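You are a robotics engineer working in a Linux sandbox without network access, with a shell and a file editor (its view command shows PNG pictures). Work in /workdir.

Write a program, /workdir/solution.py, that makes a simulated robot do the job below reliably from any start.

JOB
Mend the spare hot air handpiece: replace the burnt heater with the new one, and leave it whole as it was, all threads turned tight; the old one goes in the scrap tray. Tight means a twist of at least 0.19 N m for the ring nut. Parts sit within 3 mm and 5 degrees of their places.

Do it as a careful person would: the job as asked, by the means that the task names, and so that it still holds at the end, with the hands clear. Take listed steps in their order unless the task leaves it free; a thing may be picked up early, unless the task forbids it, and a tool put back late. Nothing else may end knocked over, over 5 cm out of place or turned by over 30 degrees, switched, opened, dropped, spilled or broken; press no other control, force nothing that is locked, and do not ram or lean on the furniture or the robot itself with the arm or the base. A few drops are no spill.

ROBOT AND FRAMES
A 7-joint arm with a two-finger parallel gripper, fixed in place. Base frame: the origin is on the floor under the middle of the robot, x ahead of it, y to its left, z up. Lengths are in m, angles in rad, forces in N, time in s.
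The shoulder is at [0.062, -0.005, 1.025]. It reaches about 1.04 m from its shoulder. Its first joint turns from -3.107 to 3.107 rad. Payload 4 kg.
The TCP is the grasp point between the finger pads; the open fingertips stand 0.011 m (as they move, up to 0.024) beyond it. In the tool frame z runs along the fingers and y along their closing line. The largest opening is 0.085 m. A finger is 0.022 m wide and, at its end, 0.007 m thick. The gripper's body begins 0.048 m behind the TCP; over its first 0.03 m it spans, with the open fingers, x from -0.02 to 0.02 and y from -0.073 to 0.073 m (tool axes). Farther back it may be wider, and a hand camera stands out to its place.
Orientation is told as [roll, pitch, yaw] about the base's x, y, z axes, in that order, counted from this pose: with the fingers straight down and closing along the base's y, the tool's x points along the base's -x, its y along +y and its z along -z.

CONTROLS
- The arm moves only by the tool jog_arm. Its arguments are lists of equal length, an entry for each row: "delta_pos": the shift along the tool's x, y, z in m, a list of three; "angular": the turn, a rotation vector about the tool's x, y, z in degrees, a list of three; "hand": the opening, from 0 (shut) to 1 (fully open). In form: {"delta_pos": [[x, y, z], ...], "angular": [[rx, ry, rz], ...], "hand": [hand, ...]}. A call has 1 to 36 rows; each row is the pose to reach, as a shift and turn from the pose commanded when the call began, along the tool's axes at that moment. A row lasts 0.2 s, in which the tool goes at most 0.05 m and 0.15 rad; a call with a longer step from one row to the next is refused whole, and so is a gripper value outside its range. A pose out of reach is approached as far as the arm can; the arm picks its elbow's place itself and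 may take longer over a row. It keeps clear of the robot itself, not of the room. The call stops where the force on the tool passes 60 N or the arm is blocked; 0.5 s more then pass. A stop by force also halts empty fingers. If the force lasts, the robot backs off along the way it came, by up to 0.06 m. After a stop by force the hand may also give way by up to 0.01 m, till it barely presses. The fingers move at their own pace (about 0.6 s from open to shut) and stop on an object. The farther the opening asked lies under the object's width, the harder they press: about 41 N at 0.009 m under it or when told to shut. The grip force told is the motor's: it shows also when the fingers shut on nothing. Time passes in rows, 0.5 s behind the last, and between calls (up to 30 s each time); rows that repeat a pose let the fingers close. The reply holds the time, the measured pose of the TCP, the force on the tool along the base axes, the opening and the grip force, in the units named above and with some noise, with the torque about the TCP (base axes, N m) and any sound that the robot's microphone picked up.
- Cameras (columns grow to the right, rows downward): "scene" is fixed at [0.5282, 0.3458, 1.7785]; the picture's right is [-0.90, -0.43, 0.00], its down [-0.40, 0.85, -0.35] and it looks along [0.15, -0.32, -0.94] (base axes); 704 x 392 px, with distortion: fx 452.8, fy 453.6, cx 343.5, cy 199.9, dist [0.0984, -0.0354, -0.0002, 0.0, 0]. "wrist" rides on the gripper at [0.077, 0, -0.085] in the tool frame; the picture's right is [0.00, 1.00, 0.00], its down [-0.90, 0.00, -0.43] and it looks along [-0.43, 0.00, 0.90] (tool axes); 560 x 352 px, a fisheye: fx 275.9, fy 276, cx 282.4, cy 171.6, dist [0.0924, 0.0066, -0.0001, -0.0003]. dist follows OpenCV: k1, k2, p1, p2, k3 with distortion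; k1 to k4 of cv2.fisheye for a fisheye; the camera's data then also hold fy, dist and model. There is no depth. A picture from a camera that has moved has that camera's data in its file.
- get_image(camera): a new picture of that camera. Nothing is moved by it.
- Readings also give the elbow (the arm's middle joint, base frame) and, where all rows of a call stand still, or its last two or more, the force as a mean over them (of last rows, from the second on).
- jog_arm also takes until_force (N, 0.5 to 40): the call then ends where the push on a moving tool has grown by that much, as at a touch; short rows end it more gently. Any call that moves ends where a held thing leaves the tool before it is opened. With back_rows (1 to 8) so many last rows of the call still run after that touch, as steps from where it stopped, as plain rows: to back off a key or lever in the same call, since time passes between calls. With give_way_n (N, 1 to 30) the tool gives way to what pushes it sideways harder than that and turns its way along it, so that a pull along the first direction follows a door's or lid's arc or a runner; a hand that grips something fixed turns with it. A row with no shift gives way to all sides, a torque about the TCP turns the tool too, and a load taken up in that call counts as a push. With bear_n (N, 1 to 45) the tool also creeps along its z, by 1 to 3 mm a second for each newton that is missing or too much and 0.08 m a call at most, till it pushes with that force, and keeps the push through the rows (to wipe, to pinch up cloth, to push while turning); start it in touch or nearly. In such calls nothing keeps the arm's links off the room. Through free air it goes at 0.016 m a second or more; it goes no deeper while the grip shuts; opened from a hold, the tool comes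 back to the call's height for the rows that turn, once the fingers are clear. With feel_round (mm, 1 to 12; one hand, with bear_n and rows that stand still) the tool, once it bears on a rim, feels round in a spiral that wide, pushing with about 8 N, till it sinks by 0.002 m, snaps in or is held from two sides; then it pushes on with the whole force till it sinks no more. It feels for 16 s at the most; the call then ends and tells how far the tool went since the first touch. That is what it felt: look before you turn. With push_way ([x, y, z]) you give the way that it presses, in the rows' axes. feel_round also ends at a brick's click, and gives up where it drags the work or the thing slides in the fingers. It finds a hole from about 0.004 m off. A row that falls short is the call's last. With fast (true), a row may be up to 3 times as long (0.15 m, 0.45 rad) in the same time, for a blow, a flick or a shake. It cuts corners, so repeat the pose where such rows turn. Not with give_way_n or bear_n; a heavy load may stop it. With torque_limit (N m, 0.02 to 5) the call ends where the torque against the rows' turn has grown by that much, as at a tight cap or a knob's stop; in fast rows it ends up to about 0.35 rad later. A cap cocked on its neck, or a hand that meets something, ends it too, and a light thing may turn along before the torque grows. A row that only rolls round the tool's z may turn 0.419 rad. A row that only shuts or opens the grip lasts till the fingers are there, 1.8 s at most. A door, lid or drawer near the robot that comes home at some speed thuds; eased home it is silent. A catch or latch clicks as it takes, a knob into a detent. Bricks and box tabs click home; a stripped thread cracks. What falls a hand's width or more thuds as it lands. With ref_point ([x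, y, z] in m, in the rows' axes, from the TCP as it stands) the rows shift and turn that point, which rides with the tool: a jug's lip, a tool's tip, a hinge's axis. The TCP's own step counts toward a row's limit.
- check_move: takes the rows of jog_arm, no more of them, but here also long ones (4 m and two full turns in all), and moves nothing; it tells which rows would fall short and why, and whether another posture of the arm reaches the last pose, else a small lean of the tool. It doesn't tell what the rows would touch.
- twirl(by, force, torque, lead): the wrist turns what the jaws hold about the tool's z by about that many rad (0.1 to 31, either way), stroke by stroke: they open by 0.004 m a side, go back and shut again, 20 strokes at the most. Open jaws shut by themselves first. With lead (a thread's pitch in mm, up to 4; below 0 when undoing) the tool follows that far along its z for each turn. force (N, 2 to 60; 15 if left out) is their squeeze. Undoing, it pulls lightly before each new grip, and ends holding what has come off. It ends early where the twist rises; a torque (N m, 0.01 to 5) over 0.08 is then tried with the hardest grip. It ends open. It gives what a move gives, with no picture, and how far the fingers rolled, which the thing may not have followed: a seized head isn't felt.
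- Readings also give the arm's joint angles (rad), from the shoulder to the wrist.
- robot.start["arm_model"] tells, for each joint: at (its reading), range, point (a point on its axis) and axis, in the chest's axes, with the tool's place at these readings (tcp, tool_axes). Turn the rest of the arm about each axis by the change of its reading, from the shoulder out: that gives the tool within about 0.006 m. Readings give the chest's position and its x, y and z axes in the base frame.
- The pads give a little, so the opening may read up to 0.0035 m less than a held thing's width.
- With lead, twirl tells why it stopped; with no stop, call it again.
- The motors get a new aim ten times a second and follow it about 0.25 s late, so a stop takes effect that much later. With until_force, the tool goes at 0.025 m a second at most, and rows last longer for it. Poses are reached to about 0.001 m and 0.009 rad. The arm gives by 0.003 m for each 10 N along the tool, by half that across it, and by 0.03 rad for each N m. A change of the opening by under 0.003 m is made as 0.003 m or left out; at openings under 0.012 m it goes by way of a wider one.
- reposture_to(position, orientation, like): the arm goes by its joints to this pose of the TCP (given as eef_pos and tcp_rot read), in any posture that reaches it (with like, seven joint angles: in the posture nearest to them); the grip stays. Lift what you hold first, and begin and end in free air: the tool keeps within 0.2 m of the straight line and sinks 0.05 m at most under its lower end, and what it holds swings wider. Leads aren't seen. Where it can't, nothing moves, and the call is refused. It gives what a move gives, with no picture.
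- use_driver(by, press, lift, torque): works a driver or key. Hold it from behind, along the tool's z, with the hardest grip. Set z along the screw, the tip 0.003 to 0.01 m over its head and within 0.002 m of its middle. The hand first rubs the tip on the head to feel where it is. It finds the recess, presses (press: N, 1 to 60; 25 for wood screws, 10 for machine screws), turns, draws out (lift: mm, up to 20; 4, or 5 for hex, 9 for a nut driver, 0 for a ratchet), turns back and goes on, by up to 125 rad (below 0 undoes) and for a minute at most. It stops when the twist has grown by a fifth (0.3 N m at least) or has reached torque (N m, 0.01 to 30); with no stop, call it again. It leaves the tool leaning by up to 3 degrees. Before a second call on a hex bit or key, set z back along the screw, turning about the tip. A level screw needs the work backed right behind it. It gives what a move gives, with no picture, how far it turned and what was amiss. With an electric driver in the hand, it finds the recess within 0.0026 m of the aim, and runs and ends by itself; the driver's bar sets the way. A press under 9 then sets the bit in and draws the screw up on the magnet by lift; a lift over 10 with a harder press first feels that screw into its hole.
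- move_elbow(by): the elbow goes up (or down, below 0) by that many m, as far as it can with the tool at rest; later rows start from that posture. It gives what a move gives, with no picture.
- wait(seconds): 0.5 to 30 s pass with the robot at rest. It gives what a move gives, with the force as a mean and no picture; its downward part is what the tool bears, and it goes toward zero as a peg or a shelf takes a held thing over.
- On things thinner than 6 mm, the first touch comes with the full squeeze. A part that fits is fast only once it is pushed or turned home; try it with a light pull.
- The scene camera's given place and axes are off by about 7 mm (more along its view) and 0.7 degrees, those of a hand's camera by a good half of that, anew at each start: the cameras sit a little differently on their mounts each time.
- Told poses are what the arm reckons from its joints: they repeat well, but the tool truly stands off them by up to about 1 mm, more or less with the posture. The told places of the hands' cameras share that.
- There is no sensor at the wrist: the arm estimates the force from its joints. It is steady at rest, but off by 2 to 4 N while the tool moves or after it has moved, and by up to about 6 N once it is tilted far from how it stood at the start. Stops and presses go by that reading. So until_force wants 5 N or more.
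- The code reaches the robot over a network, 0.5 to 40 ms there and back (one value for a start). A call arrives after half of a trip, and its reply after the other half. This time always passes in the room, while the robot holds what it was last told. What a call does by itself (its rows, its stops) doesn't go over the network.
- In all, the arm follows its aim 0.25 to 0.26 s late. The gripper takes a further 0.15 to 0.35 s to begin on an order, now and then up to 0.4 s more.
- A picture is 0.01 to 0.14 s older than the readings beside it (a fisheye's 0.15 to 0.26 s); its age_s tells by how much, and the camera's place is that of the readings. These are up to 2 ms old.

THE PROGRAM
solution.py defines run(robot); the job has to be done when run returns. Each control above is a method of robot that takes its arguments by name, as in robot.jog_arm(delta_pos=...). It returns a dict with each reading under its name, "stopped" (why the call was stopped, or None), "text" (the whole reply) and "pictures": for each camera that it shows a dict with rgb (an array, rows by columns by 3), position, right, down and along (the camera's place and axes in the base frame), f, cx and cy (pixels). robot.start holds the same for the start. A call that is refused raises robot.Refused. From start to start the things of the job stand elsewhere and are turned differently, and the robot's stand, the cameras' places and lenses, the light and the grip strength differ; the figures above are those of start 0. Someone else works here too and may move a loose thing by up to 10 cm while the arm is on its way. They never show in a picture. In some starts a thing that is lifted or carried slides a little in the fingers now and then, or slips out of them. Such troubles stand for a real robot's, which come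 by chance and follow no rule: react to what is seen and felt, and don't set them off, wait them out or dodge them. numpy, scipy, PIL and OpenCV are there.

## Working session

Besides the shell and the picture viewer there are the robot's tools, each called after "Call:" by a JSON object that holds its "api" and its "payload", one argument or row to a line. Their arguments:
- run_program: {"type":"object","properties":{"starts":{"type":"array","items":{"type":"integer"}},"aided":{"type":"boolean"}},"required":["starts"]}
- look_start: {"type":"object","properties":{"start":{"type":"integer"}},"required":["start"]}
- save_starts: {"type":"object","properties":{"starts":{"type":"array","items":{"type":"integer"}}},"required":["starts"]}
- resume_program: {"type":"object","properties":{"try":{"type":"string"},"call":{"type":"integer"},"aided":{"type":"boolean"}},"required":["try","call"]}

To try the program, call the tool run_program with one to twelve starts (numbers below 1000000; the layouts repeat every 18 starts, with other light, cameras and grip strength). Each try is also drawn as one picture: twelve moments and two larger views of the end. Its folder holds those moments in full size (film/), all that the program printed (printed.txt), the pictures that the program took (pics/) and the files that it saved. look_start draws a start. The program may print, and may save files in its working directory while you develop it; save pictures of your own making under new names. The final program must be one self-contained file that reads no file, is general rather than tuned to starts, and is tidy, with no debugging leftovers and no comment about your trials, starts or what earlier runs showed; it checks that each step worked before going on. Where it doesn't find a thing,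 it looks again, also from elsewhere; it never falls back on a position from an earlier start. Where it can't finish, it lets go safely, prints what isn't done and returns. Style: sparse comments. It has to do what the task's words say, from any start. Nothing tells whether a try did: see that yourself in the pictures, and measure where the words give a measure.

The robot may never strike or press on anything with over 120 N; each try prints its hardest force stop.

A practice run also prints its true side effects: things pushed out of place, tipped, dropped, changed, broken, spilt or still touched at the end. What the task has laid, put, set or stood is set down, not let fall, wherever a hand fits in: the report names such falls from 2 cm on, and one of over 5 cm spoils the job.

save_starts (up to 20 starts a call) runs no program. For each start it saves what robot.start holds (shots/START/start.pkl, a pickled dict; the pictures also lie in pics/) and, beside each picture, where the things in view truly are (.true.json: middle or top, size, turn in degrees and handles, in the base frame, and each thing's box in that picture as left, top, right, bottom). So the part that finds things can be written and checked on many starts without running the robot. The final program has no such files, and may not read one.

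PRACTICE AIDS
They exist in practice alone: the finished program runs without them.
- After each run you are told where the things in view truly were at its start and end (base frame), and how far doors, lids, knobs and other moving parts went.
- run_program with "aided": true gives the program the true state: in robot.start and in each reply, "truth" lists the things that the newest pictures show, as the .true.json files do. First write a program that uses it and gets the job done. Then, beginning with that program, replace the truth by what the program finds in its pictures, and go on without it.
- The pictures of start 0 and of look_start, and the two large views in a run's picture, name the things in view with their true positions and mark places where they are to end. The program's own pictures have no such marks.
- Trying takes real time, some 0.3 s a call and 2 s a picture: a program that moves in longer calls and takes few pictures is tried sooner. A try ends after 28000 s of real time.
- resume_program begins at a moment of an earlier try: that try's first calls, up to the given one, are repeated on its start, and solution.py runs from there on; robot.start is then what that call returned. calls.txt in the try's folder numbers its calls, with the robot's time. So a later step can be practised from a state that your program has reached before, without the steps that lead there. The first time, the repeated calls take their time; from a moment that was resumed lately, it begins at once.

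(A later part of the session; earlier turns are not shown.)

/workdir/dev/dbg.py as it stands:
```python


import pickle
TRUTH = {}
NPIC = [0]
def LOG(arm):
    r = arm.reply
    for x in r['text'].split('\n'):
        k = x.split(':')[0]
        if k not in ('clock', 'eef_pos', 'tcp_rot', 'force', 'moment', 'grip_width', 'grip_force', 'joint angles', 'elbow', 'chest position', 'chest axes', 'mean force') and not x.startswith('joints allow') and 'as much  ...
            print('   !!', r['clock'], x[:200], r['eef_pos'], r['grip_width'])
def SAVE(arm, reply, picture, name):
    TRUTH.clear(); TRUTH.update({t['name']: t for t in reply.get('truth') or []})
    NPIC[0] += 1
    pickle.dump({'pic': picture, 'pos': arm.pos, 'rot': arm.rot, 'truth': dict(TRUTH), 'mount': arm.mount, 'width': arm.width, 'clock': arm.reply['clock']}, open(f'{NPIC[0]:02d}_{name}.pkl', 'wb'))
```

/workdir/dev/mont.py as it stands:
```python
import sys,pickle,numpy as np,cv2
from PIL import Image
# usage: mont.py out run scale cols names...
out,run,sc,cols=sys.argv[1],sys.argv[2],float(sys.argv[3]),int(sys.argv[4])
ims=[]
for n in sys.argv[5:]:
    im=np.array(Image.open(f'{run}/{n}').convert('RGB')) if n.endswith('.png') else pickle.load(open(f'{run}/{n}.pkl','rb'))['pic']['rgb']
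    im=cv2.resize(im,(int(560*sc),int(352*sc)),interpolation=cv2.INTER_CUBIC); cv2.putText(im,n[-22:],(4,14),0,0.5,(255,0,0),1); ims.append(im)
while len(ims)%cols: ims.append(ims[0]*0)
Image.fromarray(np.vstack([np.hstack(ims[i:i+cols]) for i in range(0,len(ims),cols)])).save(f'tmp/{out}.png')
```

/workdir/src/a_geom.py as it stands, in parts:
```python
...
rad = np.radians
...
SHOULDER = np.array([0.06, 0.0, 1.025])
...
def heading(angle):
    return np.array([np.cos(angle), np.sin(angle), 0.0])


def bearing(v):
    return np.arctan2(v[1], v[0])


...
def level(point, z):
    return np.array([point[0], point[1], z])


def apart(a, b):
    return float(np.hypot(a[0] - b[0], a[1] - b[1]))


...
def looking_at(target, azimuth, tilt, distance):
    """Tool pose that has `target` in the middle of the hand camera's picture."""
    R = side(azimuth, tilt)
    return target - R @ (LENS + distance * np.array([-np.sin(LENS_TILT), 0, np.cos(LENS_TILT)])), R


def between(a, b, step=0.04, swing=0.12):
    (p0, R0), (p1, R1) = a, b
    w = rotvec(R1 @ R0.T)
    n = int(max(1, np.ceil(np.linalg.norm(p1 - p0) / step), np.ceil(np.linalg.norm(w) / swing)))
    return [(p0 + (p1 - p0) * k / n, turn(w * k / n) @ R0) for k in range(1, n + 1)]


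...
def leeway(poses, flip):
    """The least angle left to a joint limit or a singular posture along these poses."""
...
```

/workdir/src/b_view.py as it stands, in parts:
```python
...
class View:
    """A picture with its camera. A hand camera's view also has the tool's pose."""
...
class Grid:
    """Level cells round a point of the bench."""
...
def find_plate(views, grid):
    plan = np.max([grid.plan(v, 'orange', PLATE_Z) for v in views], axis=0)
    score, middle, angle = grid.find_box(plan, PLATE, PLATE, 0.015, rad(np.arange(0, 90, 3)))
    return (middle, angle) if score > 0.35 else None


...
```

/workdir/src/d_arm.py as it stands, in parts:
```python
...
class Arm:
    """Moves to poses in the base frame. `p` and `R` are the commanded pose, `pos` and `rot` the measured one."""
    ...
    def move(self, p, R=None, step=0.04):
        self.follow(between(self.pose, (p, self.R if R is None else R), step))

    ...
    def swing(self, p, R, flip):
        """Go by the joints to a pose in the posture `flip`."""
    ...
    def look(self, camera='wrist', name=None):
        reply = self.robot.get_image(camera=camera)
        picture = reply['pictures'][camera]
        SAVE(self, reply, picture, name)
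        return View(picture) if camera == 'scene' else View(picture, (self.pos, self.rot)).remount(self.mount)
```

```bash
cd /workdir && cat dev/base.py && cat shots/0/pics/*wrist*.true.json | head -150; ls shots/0 shots/0/pics
```

```text
import numpy as np, cv2, pickle
from scipy.spatial.transform import Rotation as Rot

R0 = np.diag([-1.0, 1.0, -1.0])
UP = np.array([0, 0, 1.0])

def unit(v):
    v = np.asarray(v, float); return v / np.linalg.norm(v)
def rot_of(rpy):
    return Rot.from_euler('xyz', rpy).as_matrix() @ R0
def rpy_of(R):
    return Rot.from_matrix(R @ R0).as_euler('xyz')
def rotv(v):
    return Rot.from_rotvec(v).as_matrix()
def down(yaw):
    return rot_of([0, 0, yaw])
def frame(z, x):
    z = unit(z); x = unit(np.asarray(x, float) - z * np.dot(x, z))
    return np.column_stack([x, np.cross(z, x), z])

class Cam:
    def __init__(s, pic):
        s.rgb = pic.get('rgb'); s.p = np.array(pic['position'], float)
        M = np.column_stack([pic['right'], pic['down'], pic['along']])
        u, _, vt = np.linalg.svd(M); s.R = u @ vt
        s.K = np.array([[pic['f'], 0, pic['cx']], [0, pic['fy'], pic['cy']], [0, 0, 1.0]])
        s.d = np.array(pic['dist'], float); s.fish = pic['model'] == 'fisheye'
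    def project(s, P):
        P = np.asarray(P, float); Q = (P.reshape(-1, 3) - s.p) @ s.R
        r = np.hypot(Q[:, 0], Q[:, 1]) + 1e-12
        if s.fish:
            t = np.arctan2(r, Q[:, 2]); t2 = t * t
            k = t * (1 + t2 * (s.d[0] + t2 * (s.d[1] + t2 * (s.d[2] + t2 * s.d[3])))) / r
            x, y = Q[:, 0] * k, Q[:, 1] * k
        else:
            x, y = Q[:, 0] / Q[:, 2], Q[:, 1] / Q[:, 2]; r2 = np.minimum(x * x + y * y, 1.5)
            k = 1 + r2 * (s.d[0] + r2 * (s.d[1] + r2 * s.d[4]))
            x, y = (x * k + 2 * s.d[2] * x * y + s.d[3] * (r2 + 2 * x * x), y * k + s.d[2] * (r2 + 2 * y * y) + 2 * s.d[3] * x * y)
        return np.stack([s.K[0, 0] * x + s.K[0, 2], s.K[1, 1] * y + s.K[1, 2]], -1).reshape(P.shape[:-1] + (2,))
    def rays(s, uv):
        uv = np.asarray(uv, float); q = uv.reshape(-1, 1, 2)
        n = (cv2.fisheye.undistortPoints(q, s.K, s.d) if s.fish else cv2.undistortPoints(q, s.K, s.d)).reshape(-1, 2)
        d = np.column_stack([n, np.ones(len(n))]) @ s.R.T
        return (d / np.linalg.norm(d, axis=1)[:, None]).reshape(uv.shape[:-1] + (3,))
    def on_level(s, uv, z):
        d = s.rays(uv)
        return s.p + d * ((z - s.p[2]) / d[..., 2])[..., None]

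CAMP = np.array([0.077, 0, -0.085]); CAMA = unit([-0.43, 0, 0.903])
def cam_pose(target, look, dist, up=UP):
    """Tool pose whose hand camera looks along `look` at target; camera side (tool x) towards `up`."""
    look = unit(look); u = unit(np.asarray(up, float) - look * np.dot(up, look))
    W = np.column_stack([u, np.cross(look, u), look])
    a = CAMA; ut = np.array([a[2], 0, -a[0]])
    T = np.column_stack([ut, np.cross(a, ut), a])
    R = W @ T.T
    return np.asarray(target) - look * dist - R @ CAMP, R

class Arm:
    def __init__(s, robot):
        s.r = robot; s.last = robot.start; s.hand = float(np.clip(robot.start['grip_width'] / 0.085, 0, 1)); s.hand = 0.0 if robot.start['grip_force'] > 5 else s.hand
        s.sync()
    def sync(s):
        s.p, s.R = s.pos.copy(), s.rot.copy()
    @property
    def pos(s): return np.array(s.last['eef_pos'], float)
    @property
    def rot(s): return rot_of(s.last['tcp_rot'])
    def rows(s, poses, hands=None, **kw):
        out = None
        hands = [s.hand] * len(poses) if hands is None else hands
        for i in range(0, len(poses), 36):
            ch = poses[i:i + 36]
            out = s.r.jog_arm(delta_pos=[(s.R.T @ (p - s.p)).tolist() for p, _ in ch],
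                              angular=[np.degrees(Rot.from_matrix(s.R.T @ R).as_rotvec()).tolist() for _, R in ch],
                              hand=[float(h) for h in hands[i:i + 36]], **kw)
            s.last = out; s.hand = hands[i:i + 36][-1]
            for x in out['text'].split('\n'):
                if x.startswith('heard'): print('   !!', out['clock'], x)
            if out['stopped']:
                s.sync(); return out
            s.p, s.R = np.array(ch[-1][0], float), ch[-1][1]
            if 'short' in out['text'] or np.linalg.norm(s.pos - s.p) > 0.02 or Rot.from_matrix(s.rot @ s.R.T).magnitude() > 0.06:
                print('SHORT', out['text']); s.sync(); return out
        return out
    def line(s, p0, R0_, p, R, step=0.04, turn=0.12):
        w = Rot.from_matrix(R @ R0_.T).as_rotvec()
        n = int(max(1, np.ceil(np.linalg.norm(p - p0) / step), np.ceil(np.linalg.norm(w) / turn)))
        return [(p0 + (p - p0) * k / n, rotv(w * k / n) @ R0_) for k in range(1, n + 1)]
    def go(s, p=None, R=None, step=0.04, turn=0.12, hand=None, **kw):
        p = s.p if p is None else np.asarray(p, float); R = s.R if R is None else R
        L = s.line(s.p, s.R, p, R, step, turn)
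        return s.rows(L, None if hand is None else [hand] * len(L), **kw)
    def grip(s, w, n=1):
        return s.rows([(s.p, s.R)] * n, [float(np.clip(w / 0.085, 0, 1))] * n)
    def pic(s, cam='wrist', name=None):
        o = s.r.get_image(camera=cam)
        pic = o['pictures'][cam]
        if name:
            pickle.dump({'pic': pic, 'pos': s.pos, 'rot': s.rot, 'truth': o.get('truth')}, open(name + '.pkl', 'wb'))
        return Cam(pic)
    def show(s, tag=''):
        l = s.last
        print(tag, 't', l['clock'], 'pos', l['eef_pos'], 'err', np.round((s.pos - s.p) * 1000, 1), 'rerr', np.round(np.degrees(Rot.from_matrix(s.rot @ s.R.T).as_rotvec()), 2), 'F', l['force'], 'M', l['moment'], 'w', l['grip_width'], l['grip_force'], l['stopped'], [x for x in l['text'].split('\n') if x.split(':')[0] not in ('clock','eef_pos','tcp_rot','force','moment','grip_width','grip_force','joint angles','elbow','chest position','chest axes') and not x.startswith('joints allow')])

    def posture(s, p, R, like=None):
        kw = {} if like is None else {'like': [float(x) for x in like]}
        s.last = s.r.reposture_to(position=[float(x) for x in p], orientation=rpy_of(R).tolist(), **kw)
        s.p, s.R = np.array(p, float), R
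        return s.last

class Kin:
    def __init__(s, st):
        m = st['arm_model']; C = np.array(st['chest axes']).T; c = np.array(st['chest position'])
        s.q0 = np.array(m['at']); s.lim = np.array(m['range'])
        s.pt = np.array(m['point']) @ C.T + c; s.ax = np.array([unit(a) for a in m['axis']]) @ C.T
        s.tcp = C @ m['tcp'] + c; s.T = C @ np.array(m['tool_axes']).T
    def fk(s, q):
        R = np.eye(3); t = np.zeros(3); pts = []; axs = []
        for i in range(7):
            pts.append(R @ s.pt[i] + t); axs.append(R @ s.ax[i])
            Q = rotv(axs[-1] * (q[i] - s.q0[i]))
            R, t = Q @ R, Q @ (t - pts[-1]) + pts[-1]
        return R @ s.tcp + t, R @ s.T, np.array(pts), np.array(axs)
    def ik(s, p, R, q, keep=0.0, it=60):
        q = np.array(q, float)
        for _ in range(it):
            P, T, pts, axs = s.fk(q)
            e = np.r_[p - P, 0.3 * Rot.from_matrix(R @ T.T).as_rotvec()]
            J = np.vstack([np.cross(axs, P - pts).T, 0.3 * axs.T])
            Ji = J.T @ np.linalg.inv(J @ J.T + 1e-4 * np.eye(6))
            dq = Ji @ e
            if keep:
                z = np.zeros(7); z[2] = -q[2] * keep; dq += z - Ji @ (J @ z)
            q += dq * min(1, 0.3 / (np.abs(dq).max() + 1e-9))
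            if np.abs(dq).max() < 1e-4: break
        return q, np.linalg.norm(e)

def side(az, tilt):
    """Tool that comes from direction az, leaning by tilt from the vertical, camera on top."""
    h = np.array([np.cos(az), np.sin(az), 0])
    return frame(-h * np.sin(tilt) - UP * np.cos(tilt), UP * np.sin(tilt) - h * np.cos(tilt))

SHOULDER = np.array([0.06, 0, 1.025]); UPPER, FORE, HAND = 0.4208, 0.3144, 0.3095
def joints(p, R, flip):
    """Joint angles with the elbow up; flip is the sign of the sixth joint. None if out of reach."""
    w = p - HAND * R[:, 2] - SHOULDER; d = np.linalg.norm(w)
    c = (d * d - UPPER ** 2 - FORE ** 2) / (2 * UPPER * FORE)
    if abs(c) > 1: return None
    q1, q4 = np.arctan2(w[1], w[0]), np.arccos(c)
    q2 = np.arctan2(np.hypot(w[0], w[1]), w[2]) - np.arctan2(FORE * np.sin(q4), UPPER + FORE * c)
    M = (rotv([0, 0, q1]) @ rotv([0, q2 + q4, 0])).T @ R @ np.diag([-1, -1, 1])
    q6 = flip * np.arccos(np.clip(M[2, 2], -1, 1))
    q5 = -np.arctan2(flip * M[1, 2], flip * M[0, 2]); q7 = -np.arctan2(flip * M[2, 1], -flip * M[2, 0])
    return np.array([q1, q2, 0, q4, q5, q6, q7])

def tr(a, names=None):
    print('   truth', [(t['name'], t['centre'], t['yaw'], t['tilt']) for t in a.last.get('truth', []) if 'centre' in t and (t['name'] in names if names else t['name'] not in ('leaflet', 'heater stand', 'scrap tray', 'blue tape gun'))])
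D = np.radians
{"time_s": 0.0, "things": [{"name": "steel barrel", "centre": [0.701, -0.057, 0.896], "size": [0.03, 0.03, 0.102], "yaw": -135.0, "tilt": 0, "foot_top_z": [0.845, 0.947]}, {"name": "heat guard", "centre": [0.701, -0.057, 0.879], "size": [0.036, 0.036, 0.036], "yaw": -135.0, "tilt": 0, "foot_top_z": [0.861, 0.897], "box": [106, 275, 121, 292]}, {"name": "new heater", "centre": [0.831, 0.002, 0.749], "size": [0.021, 0.021, 0.068], "yaw": -107.0, "tilt": 93, "foot_top_z": [0.733, 0.766], "box": [177, 276, 189, 300]}, {"name": "ring nut", "centre": [0.701, -0.057, 0.849], "size": [0.043, 0.043, 0.025], "yaw": -135.0, "tilt": 0, "foot_top_z": [0.836, 0.861], "box": [112, 265, 127, 282]}, {"name": "air nozzle", "centre": [0.701, -0.057, 0.953], "size": [0.03, 0.03, 0.034], "yaw": -135.0, "tilt": 0, "foot_top_z": [0.936, 0.97]}, {"name": "scrap", "top": [0.754, 0.154, 0.744], "size": [0.134, 0.094], "yaw": -113.0}]}shots/0:
pics
start.pkl

shots/0/pics:
000_scene.json
000_scene.png
000_scene.true.json
000_wrist.json
000_wrist.png
000_wrist.true.json
```

View /workdir/start0/pics/000_scene.png

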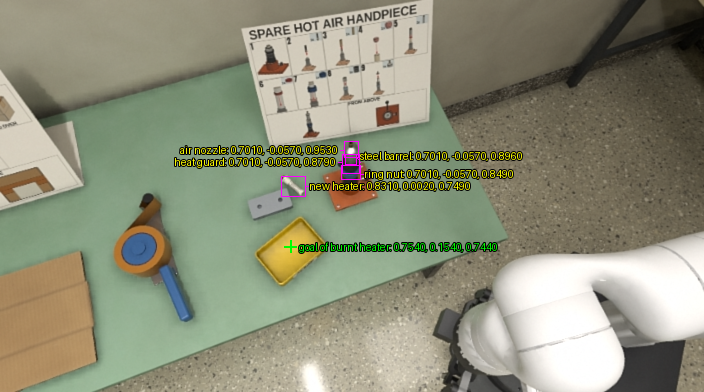

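```bash
cd /workdir && cat > dev/e3.py <<'EOF'

def run(robot):
    a = Arm(robot)
    v = View(robot.start['pictures']['scene'])
    H, yaw = find_plate([v], Grid([0.5, 0], 0.75, 0.005))
    az = bearing(H - SHOULDER); out, left = heading(az), heading(az + np.pi / 2)
    print('H', H, yaw, az)
    p, R = looking_at(H + 0.09 * left + 0.06 * out, az + np.pi, rad(25), 0.42)
    print(leeway([(p, R)], 1), p); a.swing(p, R, 1); a.look(name='v0')
    p, R = looking_at(H - 0.05 * left - 0.06 * out, az + rad(100), rad(10), 0.40)
    print(leeway(between(a.pose, (p, R)), 1), p); a.move(p, R); a.look(name='v1')
    p, R = looking_at(level(H, 0.84), az + rad(125), rad(65), 0.24)
    q = level(p, 1.08)
    print(leeway([(q, R), (p, R)], -1), p); a.swing(q, R, -1); a.move(p); a.look(name='v2')
    p, R = looking_at(level(H, 0.86), az + rad(125), rad(75), 0.18)
    print(leeway([(p, R)], -1), p); a.move(p, R); a.look(name='v3')
    p, R = looking_at(level(H, 0.86), az + rad(90), rad(70), 0.19)
    print(leeway(between(a.pose, (p, R)), -1), p); a.move(p, R); a.look(name='v4')
    p, R = looking_at(level(H, 0.86), az + rad(150), rad(70), 0.19)
    print(leeway(between(a.pose, (p, R)), -1), p); a.move(p, R); a.look(name='v5')
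    a.look('scene', name='s')
EOF
cat > build.sh <<'EOF'
#!/bin/bash
# usage: build.sh jobfile...
cd /workdir
cat src/a_geom.py src/b_view.py src/c_map.py src/d_arm.py dev/dbg.py "$@" > solution.py
python3 -m pyflakes solution.py 2>/dev/null || python3 -m py_compile solution.py
EOF
chmod +x build.sh && ./build.sh dev/e3.py; python3 -c "
import numpy as np
exec(open('src/a_geom.py').read())
for H in [(.701,-.057),(.595,-.093),(.63,-.057),(.665,.12),(.355,-.436),(.595,-.022)]:
    H=level(H,0.74); az = bearing(H - SHOULDER); out, left = heading(az), heading(az + np.pi / 2)
    o=[]
    for t,a,ti,d,f in [(H + 0.09 * left + 0.06 * out,180,25,.42,1),(H - 0.05 * left - 0.06 * out,100,10,.4,1),(level(H,.84),125,65,.24,-1),(level(H,.86),125,75,.18,-1),(level(H,.86),90,70,.19,-1),(level(H,.86),150,70,.19,-1)]:
        p,R=looking_at(t,az+rad(a),rad(ti),d); o.append((round(leeway([(p,R)],f),2),round(apart(p,H),3),round(p[2],3)))
    print(H,[tuple(map(float,x)) for x in o])
"
```

```text
[ 0.701 -0.057  0.74 ] [(0.76, 0.095, 1.05), (0.52, 0.108, 1.028), (0.74, 0.108, 0.919), (0.65, 0.075, 0.881), (-1.0, 0.08, 0.894), (0.4, 0.08, 0.894)]
[ 0.595 -0.093  0.74 ] [(0.61, 0.095, 1.05), (0.71, 0.108, 1.028), (0.67, 0.108, 0.919), (0.63, 0.075, 0.881), (0.17, 0.08, 0.894), (0.13, 0.08, 0.894)]
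[ 0.63  -0.057  0.74 ] [(0.65, 0.095, 1.05), (0.66, 0.108, 1.028), (0.73, 0.108, 0.919), (0.64, 0.075, 0.881), (0.13, 0.08, 0.894), (0.2, 0.08, 0.894)]
[0.665 0.12  0.74 ] [(0.71, 0.095, 1.05), (0.58, 0.108, 1.028), (0.73, 0.108, 0.919), (0.64, 0.075, 0.881), (0.05, 0.08, 0.894), (0.32, 0.08, 0.894)]
[ 0.355 -0.436  0.74 ] [(0.6, 0.095, 1.05), (0.73, 0.108, 1.028), (0.62, 0.108, 0.919), (0.63, 0.075, 0.881), (0.19, 0.08, 0.894), (0.09, 0.08, 0.894)]
[ 0.595 -0.022  0.74 ] [(0.61, 0.095, 1.05), (0.72, 0.108, 1.028), (0.65, 0.108, 0.919), (0.63, 0.075, 0.881), (0.18, 0.08, 0.894), (0.11, 0.08, 0.894)]
```

```bash
cd /workdir && sed -i 's/az + rad(90), rad(70), 0.19/az + rad(105), rad(70), 0.19/' dev/e3.py && ./build.sh dev/e3.py
```

```text
(no output)
```

Call:
{"api": "run_program", "payload": {
  "starts": [0,1,2,4,5,8,9,10,12,14],
  "aided": true
}}

```text
start 0: the program ran to its end; ended at 28 s after 14 calls; force stops 0; side effects: none; picture: runs/016_start0/film.png
truly, at the start (base frame, m): steel barrel middle [0.701, -0.057, 0.896], turned -135.0 degrees; heat guard middle [0.701, -0.057, 0.879], turned -135.0 degrees; new heater middle [0.831, 0.002, 0.749], turned -107.0 degrees; ring nut middle [0.701, -0.057, 0.849], turned -135.0 degrees; air nozzle middle [0.701, -0.057, 0.953], turned -135.0 degrees; scrap top [0.754, 0.154, 0.744], turned -113.0 degrees
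truly, at the end (base frame, m): steel barrel middle [0.701, -0.057, 0.896], turned -135.0 degrees; heat guard middle [0.701, -0.057, 0.879], turned -135.0 degrees; new heater middle [0.831, 0.002, 0.749], turned -107.0 degrees; ring nut middle [0.701, -0.057, 0.849], turned -135.0 degrees; air nozzle middle [0.701, -0.057, 0.953], turned -135.0 degrees; scrap top [0.754, 0.154, 0.744], turned -113.0 degrees; scrap tray middle [0.754, 0.154, 0.755], turned -113.0 degrees; heater stand middle [0.856, 0.07, 0.748], turned -135.0 degrees; leaflet middle [0.817, -0.267, 0.873], turned -144.0 degrees
H [ 0.695 -0.04   0.74 ] 0.7853981633974483 -0.06290900603512535
0.7465310948911206 [0.73040112 0.04794839 1.05040624]
0.5362915629520575 [ 0.63707989 -0.1316691   1.02837261]
0.6015599844748714 [0.63865252 0.052328   0.91948165]
0.6477178214460158 [0.65608631 0.02376192 0.88052474]
0.38178467809775674 [0.67926569 0.03806456 0.89408954]
0.3750164008471071 [0.62867418 0.00407414 0.89408954]

start 1: the program ran to its end; ended at 25 s after 14 calls; force stops 0; side effects: none; picture: runs/016_start1/film.png
truly, at the start (base frame, m): steel barrel middle [0.595, -0.093, 0.896], turned -135.0 degrees; heat guard middle [0.595, -0.093, 0.879], turned -135.0 degrees; new heater middle [0.673, -0.174, 0.749], turned 5.0 degrees; ring nut middle [0.595, -0.093, 0.849], turned -135.0 degrees; air nozzle middle [0.595, -0.093, 0.953], turned -135.0 degrees; scrap top [0.629, 0.098, 0.744], turned -128.0 degrees
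truly, at the end (base frame, m): steel barrel middle [0.595, -0.093, 0.896], turned -135.0 degrees; heat guard middle [0.595, -0.093, 0.879], turned -135.0 degrees; new heater middle [0.673, -0.174, 0.749], turned 5.0 degrees; ring nut middle [0.595, -0.093, 0.849], turned -135.0 degrees; air nozzle middle [0.595, -0.093, 0.953], turned -135.0 degrees; scrap top [0.629, 0.098, 0.744], turned -128.0 degrees; scrap tray middle [0.629, 0.098, 0.755], turned -128.0 degrees; heater stand middle [0.75, 0.035, 0.748], turned -135.0 degrees; leaflet middle [0.755, -0.358, 0.873], turned -139.0 degrees
H [ 0.59  -0.085  0.74 ] 0.7853981633974483 -0.15902317975626112
0.6065218300453686 [ 6.33677810e-01 -8.54839793e-04  1.05040624e+00]
0.6330043859456037 [ 0.52355007 -0.17068763  1.02837261]
0.5497632608497229 [0.54277296 0.01230933 0.91948165]
0.6337276323233612 [ 0.55738491 -0.01779797  0.88052474]
0.4385169182808393 [ 0.58182988 -0.00578578  0.89408954]
0.11425401266981572 [ 0.52820994 -0.03476424  0.89408954]

start 2: the program ran to its end; ended at 30 s after 14 calls; force stops 0; side effects: none; picture: runs/016_start2/film.png
truly, at the start (base frame, m): steel barrel middle [0.63, -0.057, 0.896], turned -135.0 degrees; heat guard middle [0.63, -0.057, 0.879], turned -135.0 degrees; new heater middle [0.667, 0.019, 0.749], turned 49.0 degrees; ring nut middle [0.63, -0.057, 0.849], turned -135.0 degrees; air nozzle middle [0.63, -0.057, 0.953], turned -135.0 degrees; scrap top [0.659, 0.164, 0.744], turned -118.0 degrees
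truly, at the end (base frame, m): steel barrel middle [0.63, -0.057, 0.896], turned -135.0 degrees; heat guard middle [0.63, -0.057, 0.879], turned -135.0 degrees; new heater middle [0.667, 0.019, 0.749], turned 49.0 degrees; ring nut middle [0.63, -0.057, 0.849], turned -135.0 degrees; air nozzle middle [0.63, -0.057, 0.953], turned -135.0 degrees; scrap top [0.659, 0.164, 0.744], turned -118.0 degrees; scrap tray middle [0.659, 0.164, 0.755], turned -118.0 degrees; heater stand middle [0.786, 0.07, 0.748], turned -135.0 degrees; leaflet middle [0.816, -0.202, 0.873], turned -126.0 degrees
H [ 0.62 -0.07  0.74] 0.7853981633974483 -0.12435499454676134
0.6371447357565806 [0.66073499 0.01560853 1.05040624]
0.6628738398537257 [ 0.55656004 -0.15793938  1.02837261]
0.5674901572932918 [0.56942848 0.02561391 0.91948165]
0.6354269113063795 [ 0.5850752  -0.00396883  0.88052474]
0.4246317955078349 [0.60908912 0.00888344 0.89408954]
0.18238287414054843 [ 0.55650583 -0.02193614  0.89408954]

start 4: the program ran to its end; ended at 30 s after 14 calls; force stops 0; side effects: none; picture: runs/016_start4/film.png
truly, at the start (base frame, m): steel barrel middle [0.605, -0.086, 0.896], turned 180.0 degrees; heat guard middle [0.605, -0.086, 0.879], turned 180.0 degrees; new heater middle [0.521, -0.024, 0.749], turned 153.0 degrees; ring nut middle [0.605, -0.086, 0.849], turned 180.0 degrees; air nozzle middle [0.605, -0.086, 0.953], turned 180.0 degrees; scrap top [0.718, 0.066, 0.744], turned 157.0 degrees
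truly, at the end (base frame, m): steel barrel middle [0.605, -0.086, 0.896], turned 180.0 degrees; heat guard middle [0.605, -0.086, 0.879], turned 180.0 degrees; new heater middle [0.521, -0.024, 0.749], turned 153.0 degrees; ring nut middle [0.605, -0.086, 0.849], turned 180.0 degrees; air nozzle middle [0.605, -0.086, 0.953], turned 180.0 degrees; scrap top [0.718, 0.066, 0.744], turned 157.0 degrees; scrap tray middle [0.718, 0.066, 0.755], turned 157.0 degrees; heater stand middle [0.805, -0.106, 0.748], turned 180.0 degrees; leaflet middle [0.7, -0.33, 0.873], turned -165.0 degrees
H [ 0.615 -0.065  0.74 ] 1.5184364492350666 -0.11658600546131553
0.6305100096656081 [0.65506867 0.02092241 1.05040624]
0.6563909248609993 [ 0.55224515 -0.15342959  1.02837261]
0.5641187517385036 [0.56368719 0.03021814 0.91948165]
0.6349179950554693 [5.79563261e-01 7.57853034e-04 8.80524741e-01]
0.42750166992101746 [0.60347661 0.01379629 0.89408954]
0.16836175005565313 [ 0.55113434 -0.01743087  0.89408954]

start 5: the program ran to its end; ended at 29 s after 14 calls; force stops 0; side effects: none; picture: runs/016_start5/film.png
truly, at the start (base frame, m): steel barrel middle [0.665, 0.049, 0.896], turned -135.0 degrees; heat guard middle [0.665, 0.049, 0.879], turned -135.0 degrees; new heater middle [0.798, 0.07, 0.749], turned 57.0 degrees; ring nut middle [0.665, 0.049, 0.849], turned -135.0 degrees; air nozzle middle [0.665, 0.049, 0.953], turned -135.0 degrees; scrap top [0.711, 0.221, 0.744], turned -140.0 degrees
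truly, at the end (base frame, m): steel barrel middle [0.665, 0.049, 0.896], turned -135.0 degrees; heat guard middle [0.665, 0.049, 0.879], turned -135.0 degrees; new heater middle [0.798, 0.07, 0.749], turned 57.0 degrees; ring nut middle [0.665, 0.049, 0.849], turned -135.0 degrees; air nozzle middle [0.665, 0.049, 0.953], turned -135.0 degrees; scrap top [0.711, 0.221, 0.744], turned -140.0 degrees; scrap tray middle [0.711, 0.221, 0.755], turned -140.0 degrees; heater stand middle [0.821, 0.176, 0.748], turned -135.0 degrees; leaflet middle [0.896, -0.082, 0.873], turned -140.0 degrees
H [0.655 0.045 0.74 ] 0.7853981633974483 0.07548654493392352
0.680574179182128 [0.67792979 0.13699122 1.05040624]
0.6197753804631734 [ 0.61027982 -0.05378294  1.02837261]
0.5850208082382975 [0.58645425 0.12867185 0.91948165]
0.6398021647779977 [0.60766216 0.10278396 0.88052474]
0.40696234209666127 [0.6286468  0.12014754 0.89408954]
0.2664647376834659 [0.58322814 0.07950281 0.89408954]

start 8: the program ran to its end; ended at 30 s after 14 calls; force stops 0; side effects: none; picture: runs/016_start8/film.png
truly, at the start (base frame, m): steel barrel middle [0.63, -0.057, 0.896], turned -135.0 degrees; heat guard middle [0.63, -0.057, 0.879], turned -135.0 degrees; new heater middle [0.595, -0.125, 0.755], turned -173.0 degrees; ring nut middle [0.63, -0.057, 0.849], turned -135.0 degrees; air nozzle middle [0.63, -0.057, 0.953], turned -135.0 degrees; scrap top [0.708, 0.141, 0.744], turned -132.0 degrees
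truly, at the end (base frame, m): steel barrel middle [0.63, -0.057, 0.896], turned -135.0 degrees; heat guard middle [0.63, -0.057, 0.879], turned -135.0 degrees; new heater middle [0.595, -0.125, 0.755], turned -173.0 degrees; ring nut middle [0.63, -0.057, 0.849], turned -135.0 degrees; air nozzle middle [0.63, -0.057, 0.953], turned -135.0 degrees; scrap top [0.708, 0.141, 0.744], turned -132.0 degrees; scrap tray middle [0.708, 0.141, 0.755], turned -132.0 degrees; heater stand middle [0.786, 0.07, 0.748], turned -135.0 degrees; leaflet middle [0.807, -0.28, 0.873], turned -147.0 degrees
H [ 0.615 -0.06   0.74 ] 0.8377580409572782 -0.1076898708328206
0.6298559172878533 [0.65430272 0.02627546 1.05040624]
0.6557520919805685 [ 0.5530343  -0.14898435  1.02837261]
0.5637740311429562 [0.56284216 0.03475789 0.91948165]
0.6348712249657438 [0.57897968 0.00544001 0.88052474]
0.4277880356623016 [0.6027761  0.01869066 0.89408954]
0.16695949507450036 [ 0.55071369 -0.01300091  0.89408954]

start 9: the program ran to its end; ended at 28 s after 14 calls; force stops 0; side effects: none; picture: runs/016_start9/film.png
truly, at the start (base frame, m): steel barrel middle [0.665, -0.022, 0.896], turned -135.0 degrees; heat guard middle [0.665, -0.022, 0.879], turned -135.0 degrees; new heater middle [0.761, -0.024, 0.749], turned -150.0 degrees; ring nut middle [0.665, -0.022, 0.849], turned -135.0 degrees; air nozzle middle [0.665, -0.022, 0.953], turned -135.0 degrees; scrap top [0.687, 0.179, 0.744], turned -160.0 degrees
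truly, at the end (base frame, m): steel barrel middle [0.665, -0.022, 0.896], turned -135.0 degrees; heat guard middle [0.665, -0.022, 0.879], turned -135.0 degrees; new heater middle [0.761, -0.024, 0.749], turned -150.0 degrees; ring nut middle [0.665, -0.022, 0.849], turned -135.0 degrees; air nozzle middle [0.665, -0.022, 0.953], turned -135.0 degrees; scrap top [0.687, 0.179, 0.744], turned -160.0 degrees; scrap tray middle [0.687, 0.179, 0.755], turned -160.0 degrees; heater stand middle [0.821, 0.106, 0.748], turned -135.0 degrees; leaflet middle [0.913, -0.132, 0.873], turned -118.0 degrees
H [ 0.67 -0.02  0.74] 0.7330382858376184 -0.03277514440407579
0.7015568931850085 [0.70273523 0.06897507 1.05040624]
0.593347491078388 [ 0.61486811 -0.11337257  1.02837261]
0.5913398455096506 [0.61089633 0.07058838 0.91948165]
0.6422636226492142 [0.62918287 0.04256053 0.88052474]
0.39884402614481784 [0.6519208  0.05755505 0.89408954]
0.3031678484344953 [0.60237637 0.02205578 0.89408954]

start 10: the program ran to its end; ended at 29 s after 14 calls; force stops 0; side effects: none; picture: runs/016_start10/film.png
truly, at the start (base frame, m): steel barrel middle [0.63, -0.057, 0.896], turned -135.0 degrees; heat guard middle [0.63, -0.057, 0.879], turned -135.0 degrees; new heater middle [0.863, -0.02, 0.749], turned -100.0 degrees; ring nut middle [0.63, -0.057, 0.849], turned -135.0 degrees; air nozzle middle [0.63, -0.057, 0.953], turned -135.0 degrees; scrap top [0.653, 0.157, 0.744], turned -143.0 degrees; scrap tray middle [0.653, 0.157, 0.755], turned -143.0 degrees
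truly, at the end (base frame, m): steel barrel middle [0.63, -0.057, 0.896], turned -135.0 degrees; heat guard middle [0.63, -0.057, 0.879], turned -135.0 degrees; new heater middle [0.863, -0.02, 0.749], turned -100.0 degrees; ring nut middle [0.63, -0.057, 0.849], turned -135.0 degrees; air nozzle middle [0.63, -0.057, 0.953], turned -135.0 degrees; scrap top [0.653, 0.157, 0.744], turned -143.0 degrees; scrap tray middle [0.653, 0.157, 0.755], turned -143.0 degrees; heater stand middle [0.786, 0.07, 0.748], turned -135.0 degrees; leaflet middle [0.843, -0.252, 0.873], turned -134.0 degrees
H [ 0.625 -0.04   0.74 ] 0.7853981633974483 -0.07067853405060567
0.6396562290251513 [0.66108336 0.04767069 1.05040624]
0.665329198964276 [ 0.56636942 -0.13121632  1.02837261]
0.5687096328013017 [0.56937156 0.052763   0.91948165]
0.6356346477196178 [0.58658288 0.02406233 0.88052474]
0.423560851930024 [0.60987269 0.03818445 0.89408954]
0.18759774611647329 [0.55901862 0.00458813 0.89408954]

start 12: the program ran to its end; ended at 27 s after 14 calls; force stops 0; side effects: none; picture: runs/016_start12/film.png
truly, at the start (base frame, m): steel barrel middle [0.665, 0.12, 0.896], turned -135.0 degrees; heat guard middle [0.665, 0.12, 0.879], turned -135.0 degrees; new heater middle [0.542, 0.184, 0.749], turned -145.0 degrees; ring nut middle [0.665, 0.12, 0.849], turned -135.0 degrees; air nozzle middle [0.665, 0.12, 0.953], turned -135.0 degrees; scrap top [0.642, 0.274, 0.744], turned -144.0 degrees
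truly, at the end (base frame, m): steel barrel middle [0.665, 0.12, 0.896], turned -135.0 degrees; heat guard middle [0.665, 0.12, 0.879], turned -135.0 degrees; ring nut middle [0.665, 0.12, 0.849], turned -135.0 degrees; air nozzle middle [0.665, 0.12, 0.953], turned -135.0 degrees; scrap top [0.642, 0.274, 0.744], turned -144.0 degrees; scrap tray middle [0.642, 0.274, 0.755], turned -144.0 degrees; heater stand middle [0.821, 0.247, 0.748], turned -135.0 degrees; leaflet middle [0.84, -0.099, 0.873], turned -130.0 degrees
H [0.67 0.11 0.74] 0.7853981633974483 0.1784104993510403
0.7172416031723908 [0.68335705 0.20386026 1.05040624]
0.5735438667353223 [0.63566567 0.00714517 1.02837261]
0.5953664414256943 [0.59322035 0.18618651 0.91948165]
0.6441584554465454 [0.61697581 0.16261457 0.88052474]
0.39286381593944286 [0.63606543 0.18204227 0.89408954]
0.32921534192979296 [0.59506306 0.13694621 0.89408954]

start 14: the program ran to its end; ended at 25 s after 14 calls; force stops 0; side effects: none; picture: runs/016_start14/film.png
truly, at the start (base frame, m): steel barrel middle [0.355, -0.436, 0.896], turned 180.0 degrees; heat guard middle [0.355, -0.436, 0.879], turned 180.0 degrees; new heater middle [0.411, -0.561, 0.749], turned -38.0 degrees; ring nut middle [0.355, -0.436, 0.849], turned 180.0 degrees; air nozzle middle [0.355, -0.436, 0.953], turned 180.0 degrees; scrap top [0.563, -0.322, 0.744], turned 144.0 degrees
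truly, at the end (base frame, m): steel barrel middle [0.355, -0.436, 0.896], turned 180.0 degrees; heat guard middle [0.355, -0.436, 0.879], turned 180.0 degrees; new heater middle [0.411, -0.561, 0.749], turned -38.0 degrees; ring nut middle [0.355, -0.436, 0.849], turned 180.0 degrees; air nozzle middle [0.355, -0.436, 0.953], turned 180.0 degrees; scrap top [0.563, -0.322, 0.744], turned 144.0 degrees; scrap tray middle [0.563, -0.322, 0.755], turned 144.0 degrees; heater stand middle [0.555, -0.456, 0.748], turned 180.0 degrees; leaflet middle [0.358, -0.762, 0.873], turned -180.0 degrees
H [ 0.365 -0.44   0.74 ] 0.05235987755982989 -0.9646609958043956
0.6051174499187781 [ 0.45594509 -0.41322035  1.05040624]
0.6316383986302824 [ 0.25716923 -0.45142314  1.02837261]
0.5487965911289674 [ 0.40247468 -0.338535    0.91948165]
0.6336995788246917 [ 0.39088009 -0.36992805  0.88052474]
0.4392016340878224 [ 0.416476   -0.37923928  0.89408954]
0.11089371318765062 [ 0.35843471 -0.36063665  0.89408954]
```

```bash
cd /workdir && ls runs/016_start0; python3 dev/mont.py m runs/016_start0 1.4 2 01_v0 02_v1 03_v2 04_v3 05_v4 06_v5
```

```text
01_v0.pkl
02_v1.pkl
03_v2.pkl
04_v3.pkl
05_v4.pkl
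06_v5.pkl
07_s.pkl
calls.txt
film
film.png
pics
printed.txt
solution.py
```

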